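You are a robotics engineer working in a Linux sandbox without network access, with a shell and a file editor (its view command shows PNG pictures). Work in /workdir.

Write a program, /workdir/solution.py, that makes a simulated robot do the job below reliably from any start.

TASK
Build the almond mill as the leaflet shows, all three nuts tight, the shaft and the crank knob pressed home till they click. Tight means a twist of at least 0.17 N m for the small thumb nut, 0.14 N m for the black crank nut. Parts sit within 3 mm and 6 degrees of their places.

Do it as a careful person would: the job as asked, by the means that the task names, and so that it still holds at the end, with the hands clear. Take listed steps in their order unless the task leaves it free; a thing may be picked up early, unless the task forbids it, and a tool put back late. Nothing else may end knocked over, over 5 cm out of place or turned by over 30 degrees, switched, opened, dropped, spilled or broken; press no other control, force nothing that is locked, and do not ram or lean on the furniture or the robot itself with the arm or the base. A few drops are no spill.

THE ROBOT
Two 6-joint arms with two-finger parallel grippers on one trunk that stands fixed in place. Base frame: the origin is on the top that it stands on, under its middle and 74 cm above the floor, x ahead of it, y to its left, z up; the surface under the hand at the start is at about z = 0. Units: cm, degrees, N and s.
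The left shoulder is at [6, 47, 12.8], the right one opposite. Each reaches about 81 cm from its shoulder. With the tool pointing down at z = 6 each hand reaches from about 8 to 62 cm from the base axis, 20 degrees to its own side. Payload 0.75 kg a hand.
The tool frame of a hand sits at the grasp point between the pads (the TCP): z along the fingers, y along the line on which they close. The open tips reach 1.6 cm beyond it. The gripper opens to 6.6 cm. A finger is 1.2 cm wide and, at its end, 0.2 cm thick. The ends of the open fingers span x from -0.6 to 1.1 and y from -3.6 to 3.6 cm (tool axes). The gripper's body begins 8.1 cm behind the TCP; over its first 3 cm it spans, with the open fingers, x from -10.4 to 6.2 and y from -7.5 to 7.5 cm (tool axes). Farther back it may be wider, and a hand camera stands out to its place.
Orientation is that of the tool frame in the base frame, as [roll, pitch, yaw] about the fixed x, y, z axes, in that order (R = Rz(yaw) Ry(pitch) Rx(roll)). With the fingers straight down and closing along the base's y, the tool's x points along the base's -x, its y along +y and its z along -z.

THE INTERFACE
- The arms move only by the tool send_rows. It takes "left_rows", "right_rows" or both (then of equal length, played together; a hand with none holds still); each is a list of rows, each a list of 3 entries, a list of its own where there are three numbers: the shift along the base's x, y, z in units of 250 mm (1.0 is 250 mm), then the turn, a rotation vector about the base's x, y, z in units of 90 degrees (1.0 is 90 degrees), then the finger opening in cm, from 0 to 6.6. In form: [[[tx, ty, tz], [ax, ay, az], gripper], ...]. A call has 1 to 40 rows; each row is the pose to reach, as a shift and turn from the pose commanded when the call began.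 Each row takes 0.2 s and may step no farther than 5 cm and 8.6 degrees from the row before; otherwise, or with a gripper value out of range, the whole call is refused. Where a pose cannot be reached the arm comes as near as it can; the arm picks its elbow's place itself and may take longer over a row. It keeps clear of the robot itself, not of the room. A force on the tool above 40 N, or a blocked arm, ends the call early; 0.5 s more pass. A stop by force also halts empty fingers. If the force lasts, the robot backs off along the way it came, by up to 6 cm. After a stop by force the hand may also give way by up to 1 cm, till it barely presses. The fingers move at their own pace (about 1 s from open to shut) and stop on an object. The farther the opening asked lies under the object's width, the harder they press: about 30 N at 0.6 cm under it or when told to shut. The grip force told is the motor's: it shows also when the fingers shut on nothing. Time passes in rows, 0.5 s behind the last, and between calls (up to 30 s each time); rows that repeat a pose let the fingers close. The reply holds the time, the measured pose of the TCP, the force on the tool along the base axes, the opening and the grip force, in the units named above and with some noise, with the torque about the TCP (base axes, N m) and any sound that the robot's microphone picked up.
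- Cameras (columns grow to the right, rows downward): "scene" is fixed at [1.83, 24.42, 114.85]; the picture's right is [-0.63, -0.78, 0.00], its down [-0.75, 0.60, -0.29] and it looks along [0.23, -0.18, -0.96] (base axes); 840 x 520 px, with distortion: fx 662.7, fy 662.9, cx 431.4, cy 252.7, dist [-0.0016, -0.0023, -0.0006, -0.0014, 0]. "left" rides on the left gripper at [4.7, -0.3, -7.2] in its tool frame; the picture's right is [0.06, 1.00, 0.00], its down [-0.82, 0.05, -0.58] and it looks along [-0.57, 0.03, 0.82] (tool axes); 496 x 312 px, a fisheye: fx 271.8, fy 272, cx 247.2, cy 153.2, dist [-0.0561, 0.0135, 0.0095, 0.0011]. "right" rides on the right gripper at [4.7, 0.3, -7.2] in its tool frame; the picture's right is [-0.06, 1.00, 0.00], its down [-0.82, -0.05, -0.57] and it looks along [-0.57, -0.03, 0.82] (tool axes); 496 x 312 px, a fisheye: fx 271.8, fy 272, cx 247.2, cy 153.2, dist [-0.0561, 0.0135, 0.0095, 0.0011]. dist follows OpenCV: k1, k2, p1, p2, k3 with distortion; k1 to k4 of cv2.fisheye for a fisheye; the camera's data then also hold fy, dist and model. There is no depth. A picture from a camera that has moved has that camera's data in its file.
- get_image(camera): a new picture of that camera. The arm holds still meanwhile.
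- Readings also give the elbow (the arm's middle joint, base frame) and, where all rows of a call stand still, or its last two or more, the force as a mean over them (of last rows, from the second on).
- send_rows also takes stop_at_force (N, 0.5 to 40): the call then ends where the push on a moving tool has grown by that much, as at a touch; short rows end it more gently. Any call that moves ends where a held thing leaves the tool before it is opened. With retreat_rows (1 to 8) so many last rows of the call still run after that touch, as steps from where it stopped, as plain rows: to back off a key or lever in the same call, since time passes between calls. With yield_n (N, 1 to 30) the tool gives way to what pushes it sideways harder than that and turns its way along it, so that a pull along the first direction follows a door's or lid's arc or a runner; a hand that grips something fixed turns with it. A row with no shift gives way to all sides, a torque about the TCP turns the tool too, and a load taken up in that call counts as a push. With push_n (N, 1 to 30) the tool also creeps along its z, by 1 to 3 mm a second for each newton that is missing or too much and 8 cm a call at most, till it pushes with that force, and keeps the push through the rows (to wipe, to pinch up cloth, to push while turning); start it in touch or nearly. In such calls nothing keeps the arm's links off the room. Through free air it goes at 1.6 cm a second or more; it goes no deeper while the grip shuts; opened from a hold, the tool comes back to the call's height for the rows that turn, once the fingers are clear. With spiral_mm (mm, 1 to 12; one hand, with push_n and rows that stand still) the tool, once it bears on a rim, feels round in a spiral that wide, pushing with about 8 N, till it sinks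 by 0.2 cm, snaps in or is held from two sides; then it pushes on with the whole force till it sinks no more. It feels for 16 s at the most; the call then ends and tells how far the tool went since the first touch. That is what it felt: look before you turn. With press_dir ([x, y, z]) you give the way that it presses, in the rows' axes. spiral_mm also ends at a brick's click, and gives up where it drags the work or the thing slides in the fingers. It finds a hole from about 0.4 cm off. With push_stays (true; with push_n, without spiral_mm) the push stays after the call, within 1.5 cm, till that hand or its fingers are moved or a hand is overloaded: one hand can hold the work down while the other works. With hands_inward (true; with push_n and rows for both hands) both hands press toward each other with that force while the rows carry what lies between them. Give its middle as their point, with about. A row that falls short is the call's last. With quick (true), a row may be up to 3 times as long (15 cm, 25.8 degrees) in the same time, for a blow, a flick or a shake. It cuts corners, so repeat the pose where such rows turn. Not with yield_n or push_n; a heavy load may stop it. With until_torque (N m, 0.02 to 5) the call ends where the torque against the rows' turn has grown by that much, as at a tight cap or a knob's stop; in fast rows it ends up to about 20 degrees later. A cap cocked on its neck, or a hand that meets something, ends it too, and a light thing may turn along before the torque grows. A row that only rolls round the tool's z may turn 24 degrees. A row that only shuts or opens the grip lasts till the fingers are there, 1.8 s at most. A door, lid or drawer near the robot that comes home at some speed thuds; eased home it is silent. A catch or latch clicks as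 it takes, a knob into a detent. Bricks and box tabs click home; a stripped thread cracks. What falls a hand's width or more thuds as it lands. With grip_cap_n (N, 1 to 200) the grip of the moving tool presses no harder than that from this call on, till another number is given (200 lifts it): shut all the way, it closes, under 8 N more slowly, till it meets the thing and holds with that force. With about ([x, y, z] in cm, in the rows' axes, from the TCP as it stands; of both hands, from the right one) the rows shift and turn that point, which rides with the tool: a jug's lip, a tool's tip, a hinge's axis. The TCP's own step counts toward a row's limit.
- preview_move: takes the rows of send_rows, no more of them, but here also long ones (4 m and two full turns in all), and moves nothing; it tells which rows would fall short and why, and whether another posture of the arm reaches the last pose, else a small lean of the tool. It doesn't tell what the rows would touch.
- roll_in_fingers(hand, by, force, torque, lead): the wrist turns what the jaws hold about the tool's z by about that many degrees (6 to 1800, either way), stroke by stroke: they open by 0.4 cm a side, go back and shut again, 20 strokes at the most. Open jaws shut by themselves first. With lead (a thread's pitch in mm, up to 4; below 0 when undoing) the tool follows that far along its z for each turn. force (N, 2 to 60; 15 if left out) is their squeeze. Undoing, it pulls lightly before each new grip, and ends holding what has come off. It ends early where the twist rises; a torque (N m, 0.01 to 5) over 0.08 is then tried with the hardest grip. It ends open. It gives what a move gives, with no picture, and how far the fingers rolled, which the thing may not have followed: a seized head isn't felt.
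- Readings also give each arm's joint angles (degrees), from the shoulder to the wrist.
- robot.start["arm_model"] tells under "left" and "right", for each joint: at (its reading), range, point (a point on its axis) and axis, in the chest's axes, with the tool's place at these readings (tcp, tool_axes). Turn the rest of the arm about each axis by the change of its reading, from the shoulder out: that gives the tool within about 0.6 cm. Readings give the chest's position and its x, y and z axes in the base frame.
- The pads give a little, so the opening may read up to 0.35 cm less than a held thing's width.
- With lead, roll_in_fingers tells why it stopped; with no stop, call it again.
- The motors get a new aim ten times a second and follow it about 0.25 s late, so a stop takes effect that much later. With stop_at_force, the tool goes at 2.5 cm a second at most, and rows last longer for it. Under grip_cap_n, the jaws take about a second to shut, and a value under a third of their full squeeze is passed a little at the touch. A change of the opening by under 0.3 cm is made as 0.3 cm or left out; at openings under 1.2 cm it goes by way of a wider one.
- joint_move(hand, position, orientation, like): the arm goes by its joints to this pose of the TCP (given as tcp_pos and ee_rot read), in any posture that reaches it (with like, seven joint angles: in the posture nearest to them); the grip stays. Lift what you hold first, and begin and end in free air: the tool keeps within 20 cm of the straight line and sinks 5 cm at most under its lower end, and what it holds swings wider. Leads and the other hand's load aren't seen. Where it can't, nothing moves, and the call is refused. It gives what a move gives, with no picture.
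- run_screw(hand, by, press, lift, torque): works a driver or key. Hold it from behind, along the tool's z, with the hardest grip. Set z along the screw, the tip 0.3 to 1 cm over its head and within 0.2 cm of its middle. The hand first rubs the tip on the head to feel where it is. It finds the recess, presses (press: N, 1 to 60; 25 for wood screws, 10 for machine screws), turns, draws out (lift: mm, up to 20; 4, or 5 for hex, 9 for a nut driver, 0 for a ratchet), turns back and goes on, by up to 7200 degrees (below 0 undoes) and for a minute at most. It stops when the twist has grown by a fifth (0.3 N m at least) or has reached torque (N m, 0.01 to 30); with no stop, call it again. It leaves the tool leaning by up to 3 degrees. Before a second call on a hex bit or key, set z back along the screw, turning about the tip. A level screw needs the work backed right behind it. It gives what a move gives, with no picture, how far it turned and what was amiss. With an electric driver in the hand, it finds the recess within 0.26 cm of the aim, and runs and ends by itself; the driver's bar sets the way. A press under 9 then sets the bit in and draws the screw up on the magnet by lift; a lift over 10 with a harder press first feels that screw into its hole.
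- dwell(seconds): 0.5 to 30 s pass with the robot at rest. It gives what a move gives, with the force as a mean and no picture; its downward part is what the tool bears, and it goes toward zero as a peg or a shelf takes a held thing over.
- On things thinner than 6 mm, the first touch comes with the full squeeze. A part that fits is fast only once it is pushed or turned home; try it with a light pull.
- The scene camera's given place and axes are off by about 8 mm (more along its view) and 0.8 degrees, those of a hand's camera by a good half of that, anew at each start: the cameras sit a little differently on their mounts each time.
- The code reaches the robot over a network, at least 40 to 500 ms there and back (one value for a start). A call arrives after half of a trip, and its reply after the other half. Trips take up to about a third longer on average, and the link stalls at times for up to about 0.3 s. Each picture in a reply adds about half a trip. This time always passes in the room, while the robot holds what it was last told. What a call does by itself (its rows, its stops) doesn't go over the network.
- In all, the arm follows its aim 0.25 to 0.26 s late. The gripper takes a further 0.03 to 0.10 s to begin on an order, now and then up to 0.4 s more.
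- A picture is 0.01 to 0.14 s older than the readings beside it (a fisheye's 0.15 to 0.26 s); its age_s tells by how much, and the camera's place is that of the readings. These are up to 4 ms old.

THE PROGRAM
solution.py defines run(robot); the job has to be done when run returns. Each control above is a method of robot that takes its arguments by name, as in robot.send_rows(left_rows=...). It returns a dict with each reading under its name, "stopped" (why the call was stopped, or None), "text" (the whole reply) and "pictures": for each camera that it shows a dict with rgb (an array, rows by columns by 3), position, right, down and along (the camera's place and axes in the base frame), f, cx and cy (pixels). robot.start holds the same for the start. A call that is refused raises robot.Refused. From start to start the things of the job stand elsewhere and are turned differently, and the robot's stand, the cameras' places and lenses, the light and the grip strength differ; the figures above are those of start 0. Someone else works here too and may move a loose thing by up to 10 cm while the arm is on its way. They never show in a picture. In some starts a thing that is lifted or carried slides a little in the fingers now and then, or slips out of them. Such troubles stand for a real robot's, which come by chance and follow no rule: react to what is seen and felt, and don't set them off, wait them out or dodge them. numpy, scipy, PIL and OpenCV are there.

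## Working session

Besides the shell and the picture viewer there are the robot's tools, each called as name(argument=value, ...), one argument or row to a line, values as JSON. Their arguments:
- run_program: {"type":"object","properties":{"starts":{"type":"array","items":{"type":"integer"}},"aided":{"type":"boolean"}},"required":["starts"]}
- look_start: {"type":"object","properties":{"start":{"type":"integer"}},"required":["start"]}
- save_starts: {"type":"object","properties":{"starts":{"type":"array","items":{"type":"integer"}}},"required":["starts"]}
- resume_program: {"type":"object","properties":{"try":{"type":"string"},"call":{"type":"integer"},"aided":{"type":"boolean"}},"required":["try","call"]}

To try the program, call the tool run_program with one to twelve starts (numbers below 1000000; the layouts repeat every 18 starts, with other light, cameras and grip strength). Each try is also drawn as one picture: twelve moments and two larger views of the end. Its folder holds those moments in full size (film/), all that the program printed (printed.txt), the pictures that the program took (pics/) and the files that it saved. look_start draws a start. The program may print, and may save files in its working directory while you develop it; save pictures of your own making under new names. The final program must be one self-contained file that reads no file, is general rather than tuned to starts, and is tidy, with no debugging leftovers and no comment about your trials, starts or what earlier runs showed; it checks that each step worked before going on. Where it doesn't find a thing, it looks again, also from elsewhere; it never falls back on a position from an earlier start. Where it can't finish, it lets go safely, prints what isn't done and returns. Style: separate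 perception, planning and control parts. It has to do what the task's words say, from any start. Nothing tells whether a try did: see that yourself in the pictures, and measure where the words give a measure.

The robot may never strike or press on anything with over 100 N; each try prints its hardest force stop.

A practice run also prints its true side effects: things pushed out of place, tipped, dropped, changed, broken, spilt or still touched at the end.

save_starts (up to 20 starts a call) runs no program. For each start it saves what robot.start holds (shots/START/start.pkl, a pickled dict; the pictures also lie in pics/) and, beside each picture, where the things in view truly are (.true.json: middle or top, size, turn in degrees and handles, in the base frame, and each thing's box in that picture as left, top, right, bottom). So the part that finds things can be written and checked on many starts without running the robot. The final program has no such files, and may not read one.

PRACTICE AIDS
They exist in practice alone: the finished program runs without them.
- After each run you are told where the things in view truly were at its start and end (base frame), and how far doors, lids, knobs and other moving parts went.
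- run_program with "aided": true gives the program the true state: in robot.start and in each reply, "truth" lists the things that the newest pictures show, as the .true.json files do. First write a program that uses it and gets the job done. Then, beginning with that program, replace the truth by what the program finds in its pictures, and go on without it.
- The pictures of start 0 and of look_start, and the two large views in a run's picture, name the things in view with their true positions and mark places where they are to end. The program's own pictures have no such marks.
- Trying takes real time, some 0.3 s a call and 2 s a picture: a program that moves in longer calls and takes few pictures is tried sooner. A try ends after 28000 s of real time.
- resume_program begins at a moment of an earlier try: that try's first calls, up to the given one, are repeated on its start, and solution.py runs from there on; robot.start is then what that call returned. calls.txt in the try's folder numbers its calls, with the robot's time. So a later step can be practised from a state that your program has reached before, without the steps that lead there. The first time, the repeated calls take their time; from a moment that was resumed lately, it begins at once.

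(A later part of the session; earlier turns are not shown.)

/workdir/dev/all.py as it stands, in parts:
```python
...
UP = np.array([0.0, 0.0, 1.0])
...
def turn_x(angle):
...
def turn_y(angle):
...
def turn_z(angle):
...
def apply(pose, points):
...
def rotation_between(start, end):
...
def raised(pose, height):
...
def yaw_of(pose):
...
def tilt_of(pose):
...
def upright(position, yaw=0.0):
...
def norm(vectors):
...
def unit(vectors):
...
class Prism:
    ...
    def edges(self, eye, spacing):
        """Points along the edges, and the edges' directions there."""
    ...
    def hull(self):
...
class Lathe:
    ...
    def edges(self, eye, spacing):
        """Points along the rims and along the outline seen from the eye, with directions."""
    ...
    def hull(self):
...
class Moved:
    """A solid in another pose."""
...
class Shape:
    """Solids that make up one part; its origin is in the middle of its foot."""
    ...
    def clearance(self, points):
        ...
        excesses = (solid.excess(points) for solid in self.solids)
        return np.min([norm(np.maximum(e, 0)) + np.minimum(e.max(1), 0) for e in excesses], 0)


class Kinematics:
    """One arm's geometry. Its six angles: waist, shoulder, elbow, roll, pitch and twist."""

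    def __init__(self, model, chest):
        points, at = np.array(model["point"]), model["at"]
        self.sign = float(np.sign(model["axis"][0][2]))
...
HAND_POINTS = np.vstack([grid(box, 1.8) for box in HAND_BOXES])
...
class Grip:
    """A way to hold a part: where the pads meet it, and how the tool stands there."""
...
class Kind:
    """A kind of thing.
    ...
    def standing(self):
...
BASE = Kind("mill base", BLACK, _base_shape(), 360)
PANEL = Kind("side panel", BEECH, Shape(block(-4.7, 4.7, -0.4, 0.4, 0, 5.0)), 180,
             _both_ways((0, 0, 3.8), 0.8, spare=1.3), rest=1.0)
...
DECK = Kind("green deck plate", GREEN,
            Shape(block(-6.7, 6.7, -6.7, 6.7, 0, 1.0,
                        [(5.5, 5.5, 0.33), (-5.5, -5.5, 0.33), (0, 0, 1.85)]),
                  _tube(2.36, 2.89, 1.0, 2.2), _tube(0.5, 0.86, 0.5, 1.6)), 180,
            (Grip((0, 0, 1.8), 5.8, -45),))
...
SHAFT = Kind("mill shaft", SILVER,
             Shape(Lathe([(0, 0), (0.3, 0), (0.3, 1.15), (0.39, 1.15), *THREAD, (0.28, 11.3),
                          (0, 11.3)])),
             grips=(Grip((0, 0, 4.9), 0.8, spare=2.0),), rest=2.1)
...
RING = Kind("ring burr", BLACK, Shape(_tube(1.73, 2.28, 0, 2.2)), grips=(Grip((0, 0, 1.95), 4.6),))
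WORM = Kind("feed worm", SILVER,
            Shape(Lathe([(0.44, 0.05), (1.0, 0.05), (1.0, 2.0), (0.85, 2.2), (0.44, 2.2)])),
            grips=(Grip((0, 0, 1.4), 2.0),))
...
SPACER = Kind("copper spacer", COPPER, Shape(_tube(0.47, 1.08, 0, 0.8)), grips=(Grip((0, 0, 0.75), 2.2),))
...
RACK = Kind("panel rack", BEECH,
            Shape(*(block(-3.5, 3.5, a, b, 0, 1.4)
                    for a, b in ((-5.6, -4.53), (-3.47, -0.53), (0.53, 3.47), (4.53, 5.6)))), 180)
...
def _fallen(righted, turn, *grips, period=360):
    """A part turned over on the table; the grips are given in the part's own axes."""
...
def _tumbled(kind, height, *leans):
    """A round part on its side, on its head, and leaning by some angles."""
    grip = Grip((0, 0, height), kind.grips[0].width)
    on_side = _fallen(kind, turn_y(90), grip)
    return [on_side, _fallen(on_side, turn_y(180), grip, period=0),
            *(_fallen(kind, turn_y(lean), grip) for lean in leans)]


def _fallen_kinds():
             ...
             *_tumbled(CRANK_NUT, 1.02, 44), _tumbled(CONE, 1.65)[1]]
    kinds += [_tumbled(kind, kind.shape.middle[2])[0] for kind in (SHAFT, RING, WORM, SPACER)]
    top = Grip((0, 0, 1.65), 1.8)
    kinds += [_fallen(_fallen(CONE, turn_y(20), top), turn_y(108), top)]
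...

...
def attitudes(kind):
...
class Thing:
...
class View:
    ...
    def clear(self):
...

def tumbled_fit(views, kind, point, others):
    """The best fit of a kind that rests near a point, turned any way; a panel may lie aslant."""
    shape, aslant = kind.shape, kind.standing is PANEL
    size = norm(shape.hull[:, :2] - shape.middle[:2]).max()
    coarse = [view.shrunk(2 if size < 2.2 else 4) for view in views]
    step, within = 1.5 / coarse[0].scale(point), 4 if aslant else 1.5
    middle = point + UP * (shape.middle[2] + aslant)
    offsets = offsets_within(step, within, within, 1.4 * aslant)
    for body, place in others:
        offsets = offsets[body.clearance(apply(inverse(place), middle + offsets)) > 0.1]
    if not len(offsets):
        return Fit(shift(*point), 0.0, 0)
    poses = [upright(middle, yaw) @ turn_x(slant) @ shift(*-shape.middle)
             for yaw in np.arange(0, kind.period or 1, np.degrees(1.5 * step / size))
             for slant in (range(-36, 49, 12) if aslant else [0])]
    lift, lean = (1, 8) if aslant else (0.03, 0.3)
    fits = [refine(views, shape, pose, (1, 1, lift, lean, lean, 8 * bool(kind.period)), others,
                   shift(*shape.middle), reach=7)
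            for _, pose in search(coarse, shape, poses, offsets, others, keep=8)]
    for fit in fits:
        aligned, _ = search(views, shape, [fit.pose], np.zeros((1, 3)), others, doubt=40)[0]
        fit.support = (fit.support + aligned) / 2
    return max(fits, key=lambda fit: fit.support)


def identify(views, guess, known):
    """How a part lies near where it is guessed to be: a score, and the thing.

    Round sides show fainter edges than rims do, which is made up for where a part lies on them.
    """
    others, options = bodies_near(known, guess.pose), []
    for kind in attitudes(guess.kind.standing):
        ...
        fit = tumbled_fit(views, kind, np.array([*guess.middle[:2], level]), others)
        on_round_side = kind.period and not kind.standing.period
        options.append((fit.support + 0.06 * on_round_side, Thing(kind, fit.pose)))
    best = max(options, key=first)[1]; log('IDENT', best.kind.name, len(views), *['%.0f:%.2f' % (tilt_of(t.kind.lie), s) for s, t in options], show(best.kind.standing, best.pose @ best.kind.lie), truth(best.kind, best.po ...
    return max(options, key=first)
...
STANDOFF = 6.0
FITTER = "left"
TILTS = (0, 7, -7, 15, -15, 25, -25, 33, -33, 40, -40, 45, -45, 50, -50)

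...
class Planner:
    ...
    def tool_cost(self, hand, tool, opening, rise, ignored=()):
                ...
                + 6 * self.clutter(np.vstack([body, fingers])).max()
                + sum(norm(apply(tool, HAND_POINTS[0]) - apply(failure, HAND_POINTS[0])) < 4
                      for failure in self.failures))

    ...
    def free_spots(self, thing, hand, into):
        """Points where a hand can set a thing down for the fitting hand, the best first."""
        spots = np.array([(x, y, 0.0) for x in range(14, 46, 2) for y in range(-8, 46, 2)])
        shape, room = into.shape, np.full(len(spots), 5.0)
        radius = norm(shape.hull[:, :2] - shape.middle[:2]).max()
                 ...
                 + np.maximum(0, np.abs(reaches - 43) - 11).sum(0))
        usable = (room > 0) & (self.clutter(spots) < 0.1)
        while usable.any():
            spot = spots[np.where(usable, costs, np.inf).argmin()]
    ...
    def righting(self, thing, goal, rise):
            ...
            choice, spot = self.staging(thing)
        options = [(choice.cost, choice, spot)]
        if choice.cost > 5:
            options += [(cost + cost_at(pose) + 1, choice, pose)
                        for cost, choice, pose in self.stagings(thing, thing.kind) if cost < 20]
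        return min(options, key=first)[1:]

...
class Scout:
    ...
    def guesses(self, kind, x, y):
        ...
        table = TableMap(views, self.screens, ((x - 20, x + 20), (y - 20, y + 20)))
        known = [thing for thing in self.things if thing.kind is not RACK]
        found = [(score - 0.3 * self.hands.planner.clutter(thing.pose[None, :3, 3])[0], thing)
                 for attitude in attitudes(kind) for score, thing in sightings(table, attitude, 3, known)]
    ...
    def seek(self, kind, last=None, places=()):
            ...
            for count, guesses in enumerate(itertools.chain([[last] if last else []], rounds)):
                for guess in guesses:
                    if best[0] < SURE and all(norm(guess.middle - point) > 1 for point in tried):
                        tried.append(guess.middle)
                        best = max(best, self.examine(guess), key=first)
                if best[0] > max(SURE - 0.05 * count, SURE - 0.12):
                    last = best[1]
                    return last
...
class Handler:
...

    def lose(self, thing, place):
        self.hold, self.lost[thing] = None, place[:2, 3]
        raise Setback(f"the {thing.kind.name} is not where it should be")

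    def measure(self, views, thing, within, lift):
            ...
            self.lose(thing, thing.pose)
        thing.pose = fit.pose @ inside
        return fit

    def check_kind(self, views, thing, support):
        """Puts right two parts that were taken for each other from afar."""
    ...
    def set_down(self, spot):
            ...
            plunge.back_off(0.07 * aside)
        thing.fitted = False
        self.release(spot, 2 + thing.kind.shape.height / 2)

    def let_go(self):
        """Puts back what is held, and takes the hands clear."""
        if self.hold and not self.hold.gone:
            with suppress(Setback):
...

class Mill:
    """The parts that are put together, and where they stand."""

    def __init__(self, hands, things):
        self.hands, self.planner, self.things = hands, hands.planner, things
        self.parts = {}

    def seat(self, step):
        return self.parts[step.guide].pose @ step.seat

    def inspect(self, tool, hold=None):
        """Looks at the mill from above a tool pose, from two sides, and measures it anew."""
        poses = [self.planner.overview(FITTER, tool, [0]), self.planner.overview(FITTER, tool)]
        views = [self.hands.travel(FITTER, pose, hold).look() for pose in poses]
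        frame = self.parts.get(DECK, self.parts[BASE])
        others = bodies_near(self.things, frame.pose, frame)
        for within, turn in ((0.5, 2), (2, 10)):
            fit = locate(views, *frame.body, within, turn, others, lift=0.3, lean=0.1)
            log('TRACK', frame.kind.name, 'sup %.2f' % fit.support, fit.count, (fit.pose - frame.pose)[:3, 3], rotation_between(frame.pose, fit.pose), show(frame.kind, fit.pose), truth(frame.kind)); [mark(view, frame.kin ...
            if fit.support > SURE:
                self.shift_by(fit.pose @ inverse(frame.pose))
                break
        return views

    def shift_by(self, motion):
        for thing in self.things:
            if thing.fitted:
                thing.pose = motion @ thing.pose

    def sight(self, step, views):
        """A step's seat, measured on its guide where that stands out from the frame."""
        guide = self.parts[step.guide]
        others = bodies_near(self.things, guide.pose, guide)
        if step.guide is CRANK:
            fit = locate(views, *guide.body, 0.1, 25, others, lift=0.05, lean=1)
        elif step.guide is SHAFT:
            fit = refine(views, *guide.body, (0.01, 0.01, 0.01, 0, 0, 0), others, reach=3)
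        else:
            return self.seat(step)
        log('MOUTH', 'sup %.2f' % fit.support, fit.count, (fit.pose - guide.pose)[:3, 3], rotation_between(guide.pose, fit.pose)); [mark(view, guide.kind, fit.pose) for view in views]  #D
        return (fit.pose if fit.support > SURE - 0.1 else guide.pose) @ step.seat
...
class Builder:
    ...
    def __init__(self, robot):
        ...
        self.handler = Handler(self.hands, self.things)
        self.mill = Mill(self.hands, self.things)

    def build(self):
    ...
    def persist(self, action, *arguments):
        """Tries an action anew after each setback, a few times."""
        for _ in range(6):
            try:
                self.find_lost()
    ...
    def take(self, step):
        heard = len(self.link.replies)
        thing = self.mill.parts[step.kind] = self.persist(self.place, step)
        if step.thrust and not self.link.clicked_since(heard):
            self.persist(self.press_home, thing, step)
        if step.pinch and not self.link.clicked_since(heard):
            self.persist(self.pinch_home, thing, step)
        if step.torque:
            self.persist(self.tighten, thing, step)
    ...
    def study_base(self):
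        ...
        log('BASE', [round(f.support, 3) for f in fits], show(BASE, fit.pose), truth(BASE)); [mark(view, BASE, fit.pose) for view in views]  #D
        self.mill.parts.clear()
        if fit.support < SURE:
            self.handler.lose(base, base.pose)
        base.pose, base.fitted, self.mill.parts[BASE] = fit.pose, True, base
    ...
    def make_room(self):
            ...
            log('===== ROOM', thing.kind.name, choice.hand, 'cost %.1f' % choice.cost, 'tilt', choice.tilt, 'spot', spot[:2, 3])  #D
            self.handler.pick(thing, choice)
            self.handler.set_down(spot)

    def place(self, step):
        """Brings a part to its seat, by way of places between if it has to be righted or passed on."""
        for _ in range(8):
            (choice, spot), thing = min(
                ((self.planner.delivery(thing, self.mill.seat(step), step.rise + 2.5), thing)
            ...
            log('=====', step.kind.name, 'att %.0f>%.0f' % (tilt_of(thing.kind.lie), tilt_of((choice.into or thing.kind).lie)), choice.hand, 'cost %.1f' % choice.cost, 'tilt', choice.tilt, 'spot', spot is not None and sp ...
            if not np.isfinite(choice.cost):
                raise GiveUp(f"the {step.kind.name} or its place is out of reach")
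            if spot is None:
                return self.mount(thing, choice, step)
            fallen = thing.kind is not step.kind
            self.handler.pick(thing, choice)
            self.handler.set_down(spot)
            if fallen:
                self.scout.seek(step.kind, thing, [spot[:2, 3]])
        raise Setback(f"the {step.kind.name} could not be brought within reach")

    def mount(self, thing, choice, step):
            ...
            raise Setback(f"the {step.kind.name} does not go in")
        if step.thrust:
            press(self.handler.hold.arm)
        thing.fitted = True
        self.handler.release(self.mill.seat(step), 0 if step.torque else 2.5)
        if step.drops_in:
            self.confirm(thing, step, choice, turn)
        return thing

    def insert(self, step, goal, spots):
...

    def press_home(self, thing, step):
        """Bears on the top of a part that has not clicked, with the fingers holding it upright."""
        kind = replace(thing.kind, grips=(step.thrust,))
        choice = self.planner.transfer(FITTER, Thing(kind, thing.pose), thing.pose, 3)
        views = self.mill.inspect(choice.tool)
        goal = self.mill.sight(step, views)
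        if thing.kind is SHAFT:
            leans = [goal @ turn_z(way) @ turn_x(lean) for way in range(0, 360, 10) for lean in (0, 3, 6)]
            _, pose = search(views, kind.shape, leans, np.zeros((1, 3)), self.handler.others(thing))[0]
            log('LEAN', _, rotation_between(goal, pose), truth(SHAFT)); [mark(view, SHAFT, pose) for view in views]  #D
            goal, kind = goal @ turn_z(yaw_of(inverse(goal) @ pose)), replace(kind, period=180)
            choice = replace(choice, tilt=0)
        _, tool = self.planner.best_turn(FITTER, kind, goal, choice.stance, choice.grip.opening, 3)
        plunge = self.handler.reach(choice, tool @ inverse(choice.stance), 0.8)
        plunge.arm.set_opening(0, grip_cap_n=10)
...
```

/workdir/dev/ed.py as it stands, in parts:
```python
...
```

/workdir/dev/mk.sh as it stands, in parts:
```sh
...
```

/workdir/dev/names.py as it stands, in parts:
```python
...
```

```bash
cd /workdir/dev; cp -r src src_036; cat > e.py <<'E'
from ed import *
# more grips on fallen parts
rep(17,'''    grip = Grip((0, 0, height), kind.grips[0].width)
    on_side = _fallen(kind, turn_y(90), grip)
''','''    grip = Grip((0, 0, height), kind.grips[0].width)
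    by_ends = Grip(tuple(kind.shape.middle), kind.shape.height, lean=90)
    on_side = _fallen(kind, turn_y(90), grip, by_ends)
''')
rep(17,'''    kinds += [_tumbled(kind, kind.shape.middle[2])[0] for kind in (SHAFT, RING, WORM, SPACER)]
''','''    kinds += [_tumbled(kind, kind.shape.middle[2])[0] for kind in (RING, WORM, SPACER)]
    kinds += [_fallen(SHAFT, turn_y(90), *(Grip((0, 0, height), 0.8) for height in (5.6, 3.4, 8.2)))]
''')
# identify
span(24,'def tumbled_fit','def identify','''def tumbled_fit(views, kind, point, others):
    """The best fit of a kind that rests near a point, turned any way; a panel may lie aslant.

    A fit counts for less as it sinks into the table or into other things.
    """
    shape, aslant = kind.shape, kind.standing is PANEL
    size = norm(shape.hull[:, :2] - shape.middle[:2]).max()
    coarse = [view.shrunk(2 if size < 2.2 else 4) for view in views]
    step, within = 1.5 / coarse[0].scale(point), 4 if aslant else np.clip(size / 2, 1.5, 3)
    middle = point + UP * (shape.middle[2] + aslant)
    offsets = offsets_within(step, within, within, 1.4 * aslant)
    offsets = offsets[clearance(others, middle + offsets) > 0.1]
    poses = [upright(middle, yaw) @ turn_x(slant) @ shift(*-shape.middle)
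             for yaw in np.arange(0, kind.period or 1, np.degrees(1.5 * step / size))
             for slant in (range(-36, 49, 12) if aslant else [0]) if len(offsets)]
    lift, lean = (1, 8) if aslant else (0.03, 0.3)
    fits = [refine(views, shape, pose, (1, 1, lift, lean, lean, 8 * bool(kind.period)), others,
                   shift(*shape.middle), reach=7)
            for _, pose in search(coarse, shape, poses, offsets, others, keep=8)]
    skin = shape.edges(1e3 * UP, 0.5)[0]
    for fit in fits:
        aligned, _ = search(views, shape, [fit.pose], np.zeros((1, 3)), others, doubt=40)[0]
        points = apply(fit.pose, skin)
        sunk = point[2] - points[:, 2].min()
        fit.support = ((fit.support + aligned) / 2 - 0.4 * np.mean(clearance(others, points) < -0.1)
                       - 0.25 * max(0, sunk - 0.4 if aslant else abs(sunk) - 0.08))
    return max((fit for fit in fits if tilt_of(fit.pose) < 50), key=lambda fit: fit.support,
               default=Fit(shift(*point), 0.0, 0))


''')
rep(10,'''        return np.min([norm(np.maximum(e, 0)) + np.minimum(e.max(1), 0) for e in excesses], 0)
''','''        return np.min([norm(np.maximum(e, 0)) + np.minimum(e.max(1), 0) for e in excesses], 0)


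def clearance(bodies, points):
    """Each point's distance from the nearest of some bodies, which are (shape, pose) pairs."""
    return np.min([shape.clearance(apply(inverse(pose), points)) for shape, pose in bodies]
                  + [np.full(len(points), np.inf)], 0)
''')
# planner
rep(30,'''                + sum(norm(apply(tool, HAND_POINTS[0]) - apply(failure, HAND_POINTS[0])) < 4
                      for failure in self.failures))''','''                + 2 * sum(norm(apply(tool, HAND_POINTS[0]) - apply(failure, HAND_POINTS[0])) < 4
                          for failure in self.failures))''')
rep(30,'''        spots = np.array([(x, y, 0.0) for x in range(14, 46, 2) for y in range(-8, 46, 2)])
''','''        spots = np.array([(*thing.middle[:2], 0)]
                         + [(x, y, 0) for x in range(14, 46, 2) for y in range(-8, 46, 2)])
''')
rep(30,'''        usable = (room > 0) & (self.clutter(spots) < 0.1)
''','''        costs[0] *= into is thing.kind
        usable = (room > 0) & (self.clutter(spots) < 0.1)
''')
rep(30,'''        options = [(choice.cost, choice, spot)]
        if choice.cost > 5:
            options += [(cost + cost_at(pose) + 1, choice, pose)
                        for cost, choice, pose in self.stagings(thing, thing.kind) if cost < 20]
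''','''        options = [(choice.cost + 5 * (tilt_of(thing.pose) > 8), choice, spot)]
        if options[0][0] > 5:
            options += [(cost + cost_at(pose) + 1, choice, pose)
                        for cost, choice, pose in self.stagings(thing, thing.kind) if cost < HOPELESS]
''')
rep(30,'''FITTER = "left"
''','''# The cost from which on a hand would surely run into something.
HOPELESS = 25.0
FITTER = "left"
''')
# scout
rep(50,'''        known = [thing for thing in self.things if thing.kind is not RACK]
''','''        known = [thing for thing in self.things if (kind, thing.kind) != (PANEL, RACK)]
''')
rep(50,'''                    if best[0] < SURE and all(''','''                    if best[0] < enough and all(''')
rep(50,'''                for guess in guesses:
''','''                enough = SURE - 0.05 - 0.04 * min(count, 2)
                for guess in guesses:
''')
rep(50,'''                if best[0] > max(SURE - 0.05 * count, SURE - 0.12):
''','''                if best[0] >= enough:
''')
# handler
rep(50,'''        self.hold, self.lost[thing] = None, place[:2, 3]
        raise Setback(f"the {thing.kind.name} is not where it should be")
''','''        """Notes that a loose thing has to be looked for round a place."""
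        self.hold = None
        if not thing.fitted:
            self.lost[thing] = place[:2, 3]
        raise Setback(f"the {thing.kind.name} {reason}")
''')
rep(50,'def lose(self, thing, place):','def lose(self, thing, place, reason="is not where it should be"):')
rep(50,'''        thing.pose = fit.pose
        if not thing.fitted:
            self.origin = copy(thing)
''','''        thing.pose = fit.pose
        self.origin = copy(thing)
''')
rep(50,'''        thing.fitted = False
        self.release(spot,''','''        self.release(spot,''')
rep(50,'''        """Puts back what is held, and takes the hands clear."""
        if self.hold and not self.hold.gone:''','''        """Puts back what is held unless it is in its seat, and takes the hands clear."""
        if self.hold and not self.hold.gone and not self.hold.thing.fitted:''')
# mill
span(50,'class Mill:','    def shift_by','''class Mill:
    """The parts that are put together, and where they stand."""

    def __init__(self, scout):
        self.scout, self.hands, self.things = scout, scout.hands, scout.things
        self.parts = {}

    def seat(self, step):
        return self.parts[step.guide].pose @ step.seat

    def inspect(self, tool, hold=None):
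        """Looks at the mill from above a tool pose, from two sides, and measures it anew."""
        overview = self.hands.planner.overview
        views = [self.hands.travel(FITTER, pose, hold).look()
                 for pose in (overview(FITTER, tool, [0]), overview(FITTER, tool))]
        frame = self.parts.get(DECK, self.parts[BASE])
        others = bodies_near(self.things, frame.pose, frame)
        for within, turn in ((0.5, 2), (2, 10)):
            fit = locate(views, *frame.body, within, turn, others, lift=0.3, lean=0.1)
            log('TRACK', frame.kind.name, 'sup %.2f' % fit.support, fit.count, (fit.pose - frame.pose)[:3, 3], rotation_between(frame.pose, fit.pose), show(frame.kind, fit.pose), truth(frame.kind)); [mark(view, frame.kind, fit.pose) for view in views]  #D
            if fit.support > SURE:
                self.shift_by(fit.pose @ inverse(frame.pose))
                break
        if fit.support < SURE - 0.12 and fit.count > 150:
            if hold is None:
                self.find_again(frame)
            raise Setback("the mill is not where it stood")
        return views

    def find_again(self, frame):
        """Looks for all that is built as for one thing."""
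        base, built = self.parts[BASE].pose, [thing for thing in self.things if thing.fitted]
        shape = Shape(*(Moved(solid, inverse(base) @ thing.pose)
                        for thing in built for solid in thing.kind.shape.solids))
        whole = Thing(Kind("mill", frame.kind.look, shape, 360), base)
        loose = [thing for thing in self.things if not thing.fitted]
        self.things[:] = loose + [whole]
        try:
            found = self.scout.seek(whole.kind, whole, [base[:2, 3]])
        finally:
            self.things[:] = loose + built
        self.shift_by(found.pose @ inverse(base))

''')
rep(50,'''        self.mill = Mill(self.hands, self.things)
''','''        self.mill = Mill(self.scout)
        self.mounted = {}
''')
rep(50,'for _ in range(6):\n            try:','for _ in range(8):\n            try:')
rep(50,'''        thing = self.mill.parts[step.kind] = self.persist(self.place, step)
''','''        self.persist(self.place, step)
        thing, choice, turn = self.mounted[step]
        if step.drops_in:
            self.persist(self.confirm, thing, step, choice, turn)
        self.mill.parts[step.kind] = thing
''')
rep(50,'''        self.mill.parts.clear()
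        if fit''','''        self.mill.parts.clear()
        base.fitted = False
        if fit''')
rep(50,'''        for _ in range(8):
            (choice, spot), thing = min(''','''        for _ in range(9):
            if step in self.mounted:
                return
            (choice, spot), thing = min(''')
rep(50,'''            if not np.isfinite(choice.cost):
                raise GiveUp(f"the {step.kind.name} or its place is out of reach")
            if spot is None:
                return self.mount(thing, choice, step)
            fallen = thing.kind is not step.kind
            self.handler.pick(thing, choice)
            self.handler.set_down(spot)
            if fallen:
                self.scout.seek(step.kind, thing, [spot[:2, 3]])
        raise Setback(f"the {step.kind.name} could not be brought within reach")
''','''            if choice.cost > HOPELESS:
                self.handler.lose(thing, thing.pose, "cannot be got at")
            if spot is None:
                self.mount(thing, choice, step)
            else:
                self.shift(thing, choice, spot)
        raise Setback(f"the {step.kind.name} could not be brought within reach")

    def shift(self, thing, choice, spot):
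        """Takes a part to another place on the table; one that had fallen may roll or fall again."""
        fallen = thing.kind.righted
        self.handler.pick(thing, choice)
        self.handler.set_down(spot)
        if fallen:
            self.scout.seek(thing.kind.standing, thing, [spot[:2, 3]])
''')
rep(50,'''            self.handler.pick(thing, choice)
            self.handler.set_down(spot)

    def place''','''            self.shift(thing, choice, spot)

    def place''')
rep(50,'self.shift(thing, choice, spot)','self.relay(thing, choice, spot)',2)
rep(50,'def shift(self, thing','def relay(self, thing')
rep(50,'''        if step.thrust:
            press(self.handler.hold.arm)
        thing.fitted = True
        self.handler.release(self.mill.seat(step), 0 if step.torque else 2.5)
        if step.drops_in:
            self.confirm(thing, step, choice, turn)
        return thing
''','''        thing.pose, thing.fitted, self.mounted[step] = self.mill.seat(step), True, (thing, choice, turn)
        if step.thrust:
            press(self.handler.hold.arm)
        self.handler.release(thing.pose, 0 if step.torque else 2.5)
''')
span(50,'    def press_home','        plunge = self.handler.reach(choice, tool @ inverse(choice.stance), 0.8)','''    def press_home(self, thing, step):
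        """Bears on the top of a part that has not clicked, with the fingers setting it upright."""
        kind = replace(thing.kind, grips=(step.thrust,))
        choice = self.planner.transfer(FITTER, Thing(kind, thing.pose), thing.pose, 3)
        views = self.mill.inspect(choice.tool)
        goal = self.mill.sight(step, views)
        leans = [goal @ turn_z(way) @ turn_x(lean) for way in range(0, 360, 10) for lean in (0, 3, 6)]
        _, pose = search(views, kind.shape, leans, np.zeros((1, 3)), self.handler.others(thing))[0]
        log('LEAN', _, rotation_between(goal, pose), truth(SHAFT)); [mark(view, SHAFT, pose) for view in views]  #D
        goal, choice = goal @ turn_z(yaw_of(inverse(goal) @ pose)), replace(choice, tilt=0)
        _, tool = self.planner.best_turn(FITTER, replace(kind, period=180), goal, choice.stance,
                                         choice.grip.opening, 3)
''')
E
python3 e.py; cat near.py; cat drops.py; grep -a "PLACED" ../runs/034*/log.txt | awk '{for(i=1;i<=NF;i++) if($i=="sup" && $(i+1)<0.55) print}' | cut -c1-150 | head
```

```text
from drops import *
from multiprocessing import Pool
F=pickle.load(open('far.pkl','rb'))
def one(i):
    k,p0,T,far,near,K=case(i);t0=time.time();c=np.array(T[0])+(.5,-.4,0)
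    if not near: return ''
    fits=[(tumbled_fit(near,a,c,bodies_near(K,shift(*c))),a) for a in attitudes(k)]
    f,a=max(fits,key=lambda x:x[0].support);tl=tilt_of(f.pose@a.lie);mid=apply(f.pose@a.lie,(0,-.8,2.35) if k is DRAWER else k.shape.middle)
    s=sorted(x[0].support for x in fits);sym=k in(PANEL,RING,WORM,SPACER)
    ok=(abs(tl-T[2])<8 or sym and abs(180-tl-T[2])<8) and norm(mid-T[0])<1
    if ok and s[-1]>.6 and (len(s)<2 or s[-1]-s[-2]>.1) and T[2]<1: return ''
    return f"{i} {k.name.split()[-1]} T{T[2]} got {tl:.0f} e{norm(mid-T[0]):.1f} "+' '.join(f"{att(a)}:{f.support:.2f}" for f,a in fits)+f" {time.time()-t0:.0f}s"+('' if ok else ' <<<')
with Pool(2) as p: R=p.map(one,[int(a) for a in sys.argv[1:]] or [i for i in range(len(D)) if i not in(10,19)],1)
print('\n'.join(r for r in R if r))
from state import *
def drops():
    D=[]
    for d in sorted(glob.glob('/workdir/runs/035_*')):
        f=open(d+'/drops.pkl','rb')
        try:
            while 1: D.append((os.path.basename(d),)+pickle.load(f))
        except EOFError: pass
    return D
D=drops()
def crop(v,c,r,size=200):
    u=v.project(np.array([c],float))[0];R=r*v.scale(np.array(c))
    im=(255*(v.rgb/255.)**.6).astype(np.uint8);s=size/2/R
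    return cv2.warpAffine(im,np.array([[-s,0,size/2+s*u[0]],[0,-s,size/2+s*u[1]]]),(size,size),flags=cv2.INTER_CUBIC)
if __name__=='__main__':
    for k in dict.fromkeys(d[1] for d in D):
        print(k,*[('| ' if w else '')+' '.join(f'{i}:{d[3][2]}' if d[3][2]>1 else '.' for i,d in enumerate(D) if d[1]==k and int(d[0][9:])%2==w) for w in(0,1)])
def case(i):
    run,name,p0,T,far,near,known=D[i]
    K=[Thing(KINDS.get(nm) or Kind(nm,SILVER,Shape(block(lo[0],hi[0],lo[1],hi[1],lo[2],hi[2]))),p,ft) for nm,p,ft,m,lo,hi in known]
    return KINDS[name],p0,T,[view(run,n) for n in far],[view(run,n) for n in near],K
def att(k): return 'flat' if k.standing is PANEL and k.shape.height<1 else '%.0f'%tilt_of(k.lie)
../runs/034_start42/log.txt:[1001] PLACED feed worm sup 0.54 263 [-0.13  0.07  0.06] [ 0.5  -0.82  0.  ] [32.49  9.92 11.36] yaw -59.0 tilt 0.2 ([32.5
../runs/034_start43/log.txt:[981] PLACED feed worm sup 0.54 244 [-0.04 -0.1   0.04] [-0.05 -0.44 -0.  ] [36.76 11.09 11.52] yaw -42.8 tilt 0.2 ([36.7,
../runs/034_start44/log.txt:[847] PLACED feed worm sup 0.53 252 [-0.12  0.1  -0.09] [-0.57 -0.93 -0.04] [30.29  5.99 11.51] yaw -62.6 tilt 0.8 ([30.5,
```

```bash
cd /workdir/dev; sed -i 's/c=np.array(T\[0\])+(.5,-.4,0)$/c=np.array(T[0])+(.5,-.4,0);c[2]=0/' near.py; sed -i 's/fits=\[(tumbled_fit(near,a,c,/fits=[(tumbled_fit(near,a,c+(0,0,.5*(a is SHAFT)),/' near.py; sed -i 's/if ok and s\[-1\]>.6 and (len(s)<2 or s\[-1\]-s\[-2\]>.1) and T\[2\]<1/if ok and s[-1]>.52 and (len(s)<2 or s[-1]-s[-2]>.12)/' near.py; time python3 near.py
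```

```text
12 panel T76 got 117 e3.2 0:0.11 90:0.15 flat:0.15 5s <<<
13 crank T0 got 0 e3.3 0:0.17 90:0.10 90:0.09 2s <<<
15 burr T0 got 0 e0.7 0:0.48 90:0.23 1s
17 hopper T0 got 0 e1.3 0:0.71 66:0.27 180:0.24 2s <<<
25 nut T180 got 180 e0.5 0:0.61 90:0.35 180:0.61 43:0.43 2s
27 hopper T171 got 179 e0.8 0:0.20 66:0.22 180:0.38 3s <<<
28 burr T0 got 0 e0.1 0:0.50 90:0.23 1s
33 crank T90 got 89 e0.2 0:0.25 90:0.41 90:0.31 2s
37 worm T90 got 90 e0.3 0:0.37 90:0.37 1s
38 burr T0 got 0 e0.1 0:0.47 180:0.31 108:0.28 1s
45 bush T180 got 180 e0.1 0:0.58 90:0.35 180:0.63 54:0.40 1s
51 worm T90 got 0 e0.3 0:0.41 90:0.40 1s <<<
55 shaft T90 got 90 e0.3 0:0.20 90:0.30 2s
71 bush T54 got 54 e0.2 0:0.39 90:0.31 180:0.34 54:0.50 2s
80 crank T90 got 90 e0.7 0:0.28 90:0.50 90:0.31 2s
83 burr T11 got 0 e0.6 0:0.40 180:0.28 108:0.32 1s <<<
85 bridge T180 got 180 e0.6 0:0.65 90:0.35 180:0.68 2s
87 panel T0 got 7 e0.7 0:0.49 90:0.26 flat:0.29 7s
96 worm T90 got 0 e0.5 0:0.42 90:0.42 1s <<<
99 shaft T90 got 90 e0.4 0:0.20 90:0.34 2s
real	1m47.203s
user	3m30.802s
sys	0m0.778s
```

```bash
cd /workdir/dev; cat > reid.py <<'E'
from state import *
import re
from multiprocessing import Pool
def cases(pat,kinds):
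    for d in sorted(glob.glob('/workdir/runs/'+pat)):
        run=os.path.basename(d);vs=sorted(int(os.path.basename(f)[1:-4]) for f in glob.glob(d+'/v*.pkl'))
        for l in open(d+'/log.txt',errors='ignore'):
            m=re.match(r'\[(\d+)\] IDENT ([a-z ]+) (\d) .*?\[([-\d. ]+)\] yaw.*?(None|\(.*\))$',l)
            if m and re.search(kinds,m[2]):
                yield run,int(m[1]),m[2],[v for v in vs if v<=int(m[1])][-int(m[3]):],np.array(m[4].split(),float),eval(m[5])
def one(c):
    run,n,name,ns,p,T=c;k=KINDS[name];V=[view(run,i) for i in ns];_,things,_,_=state(run,n)
    same=[t for t in things if t.kind.standing is k and not t.fitted]
    if same: things.remove(min(same,key=lambda t:norm(t.middle-p)))
    F=[(tumbled_fit(V,a,np.array([*p[:2],.5*(a is SHAFT)]),bodies_near(things,shift(*p))),a) for a in attitudes(k)]
    ang=[int(np.degrees(np.arccos(unit(v.eye-p)[2]))) for v in V]
    return f"{run[9:]}:{n} {name.split()[-2][:5]}{name.split()[-1]} {V[0].hand[0]}{ang} T{T and (T[2] if norm(np.array(T[0])-p)<2 else 'far')} "+' '.join(f"{tilt_of(a.lie):.0f}:{f.support:.2f}({f.pose[2,3]:.2f})".replace('0.','.') for f,a in F)
if __name__=='__main__':
    with Pool(2) as p: print('\n'.join(p.map(one,list(cases(sys.argv[1],sys.argv[2])),1)))
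E
time python3 reid.py '036*' 'nut|bush|bridge|worm|knob'
```

```text
60:94 brassbush r[6, 42, 42] T90 0:.39(.07) 90:.59(.01) 180:.27(.07) 54:.36(-.02)
60:125 brassbush r[7, 29, 28] T0 0:.67(.01) 90:.38(-.02) 180:.33(.02) 54:.40(-.02)
60:152 thumbnut l[6, 27, 26] T90 0:.32(.01) 90:.57(.03) 180:.33(.00) 43:.35(.01)
60:182 thumbnut l[7, 28, 30] T0 0:.61(.01) 90:.35(-.06) 180:.36(.04) 43:.44(-.07)
60:337 cranknut l[6, 29, 28] TNone 0:.30(.05) 90:.56(.02) 180:.27(-.00) 44:.37(.07)
60:366 cranknut l[7, 29, 29] TNone 0:.61(.03) 90:.29(-.09) 180:.31(-.02) 44:.39(-.10)
60:392 blackbridge r[15, 50, 30] Tfar 0:.28(-.04) 90:.17(-.03) 180:.25(.06)
60:402 blackbridge r[6, 38, 17] T180 0:.58(-.24) 90:.24(-.07) 180:.65(.07)
60:430 blackbridge r[6, 36, 38] T180 0:.57(-.31) 90:.31(.01) 180:.69(.12)
60:459 blackbridge r[5, 39, 26] T90 0:.20(-.01) 90:.62(-.05) 180:.11(-.01)
60:487 blackbridge r[6, 40, 39] T90 0:.10(.00) 90:.63(-.00) 180:.12(.01)
60:515 blackbridge r[6, 39, 35] T0 0:.66(.13) 90:.30(.01) 180:.45(.12)
60:597 crankknob l[5, 31, 47] TNone 0:.26(.01) 90:.46(.09) 180:.26(.02)
60:626 crankknob l[7, 31, 41] TNone 0:.64(.09) 90:.23(.03) 180:.31(.04)
62:72 brassbush r[9, 27, 36] T54 0:.34(-.01) 90:.32(.05) 180:.30(-.03) 54:.64(.12)
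62:82 brassbush r[8, 30, 31] T54 0:.40(.08) 90:.37(.05) 180:.34(-.02) 54:.63(.07)
62:113 brassbush l[6, 29, 29] T0 0:.73(-.04) 90:.37(-.03) 180:.35(-.04) 54:.42(-.03)
62:196 cranknut l[5, 41, 25] TNone 0:.31(.02) 90:.53(.25) 180:.27(.03) 44:.32(-.02)
62:224 cranknut l[6, 30, 29] TNone 0:.56(.08) 90:.33(-.07) 180:.33(-.03) 44:.42(.02)
62:278 thumbnut l[5, 40, 31] T0 0:.66(.01) 90:.36(-.06) 180:.39(.01) 43:.44(-.04)
66:252 blackbridge r[13, 48, 53] Tfar 0:.27(-.03) 90:.16(-.02) 180:.21(.07)
66:262 blackbridge r[8, 39, 39] T0 0:.64(-.03) 90:.20(-.02) 180:.47(.15)
66:289 thumbnut l[3, 25, 31] T0 0:.57(-.11) 90:.29(-.07) 180:.35(.09) 43:.36(-.07)
66:352 cranknut r[6, 42, 41] TNone 0:.23(.03) 90:.52(.06) 180:.28(.02) 44:.35(.10)
66:381 cranknut r[8, 30, 30] TNone 0:.67(.00) 90:.31(-.10) 180:.35(.01) 44:.41(-.11)
66:473 brassbush l[4, 26, 28] T54 0:.36(.01) 90:.35(-.05) 180:.29(.06) 54:.51(-.08)
66:502 brassbush l[5, 28, 28] T0 0:.62(-.05) 90:.35(-.07) 180:.28(-.02) 54:.37(-.11)
68:72 cranknut l[12, 33, 22] TNone 0:.50(-.10) 90:.31(-.04) 180:.63(.16) 44:.35(-.08)
68:82 cranknut l[7, 43, 29] TNone 0:.60(-.29) 90:.29(-.09) 180:.62(.19) 44:.34(-.02)
68:527 brassbush r[6, 30, 43] T54 0:.39(.01) 90:.37(-.02) 180:.34(-.02) 54:.67(-.06)
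68:557 brassbush r[6, 29, 44] T0 0:.69(-.02) 90:.38(-.06) 180:.36(-.00) 54:.41(-.04)
68:569 feedworm l[9, 32, 27] Tfar 0:.09(.00) 90:.15(.01)
68:580 feedworm r[7, 43, 29] T0 0:.55(-.05) 90:.34(-.02)
real	0m27.615s
user	0m53.582s
sys	0m0.318s
```

```bash
cd /workdir/dev; cat > e.py <<'E'
from ed import *
rep(24,'''    Round sides show fainter edges than rims do, which is made up for where a part lies on them.
''','''    A fallen part shows fainter edges than an upright one does, which is made up for.
''')
rep(24,'''        on_round_side = kind.period and not kind.standing.period
        options.append((fit.support + 0.06 * on_round_side, Thing(kind, fit.pose)))
''','''        options.append((fit.support + 0.06 * bool(kind.righted), Thing(kind, fit.pose)))
''')
E
python3 e.py
cat > x14.py <<'E'

_rng=np.random.default_rng(_START);_DROP=[]
_pick=Handler.pick
def _p(self,t,c,rise=3.5):
    _pick(self,t,c,rise)
    if not _DROP or t.fitted: return
    _DROP.pop();arm=self.hold.arm;P=self.planner;h=_rng.uniform(0,11)
    arm.follow([P.within_reach(arm.hand,raised(arm.tool,h))],pace=3);arm.ordered_opening=min(6.6,c.grip.width+.5);log('DROP',t.kind.name,'%.1f'%h)
    with suppress(Setback): arm.follow([P.within_reach(arm.hand,shift(*_rng.uniform(-2,2,2),5)@arm.tool)],pace=3,rest=4)
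    with suppress(Setback): arm.set_opening(0)
    raise Setback('dropped')
Handler.pick=_p
_take=Builder.take
def _t(self,step):
    i=len(self.done);_DROP[:]=[0]*(i%4==_START%4)
    if (_START,i) in ((70,5),(71,1)):
        c=self.mill.parts[BASE].pose[:3,3];log('FAKEMOVE');self.mill.shift_by(shift(*c)@shift(-4,3)@turn_z(12)@shift(*-c))
    _take(self,step)
Builder.take=_t
E
./mk.sh harness.py x14.py
```

```text
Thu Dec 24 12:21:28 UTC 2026
```

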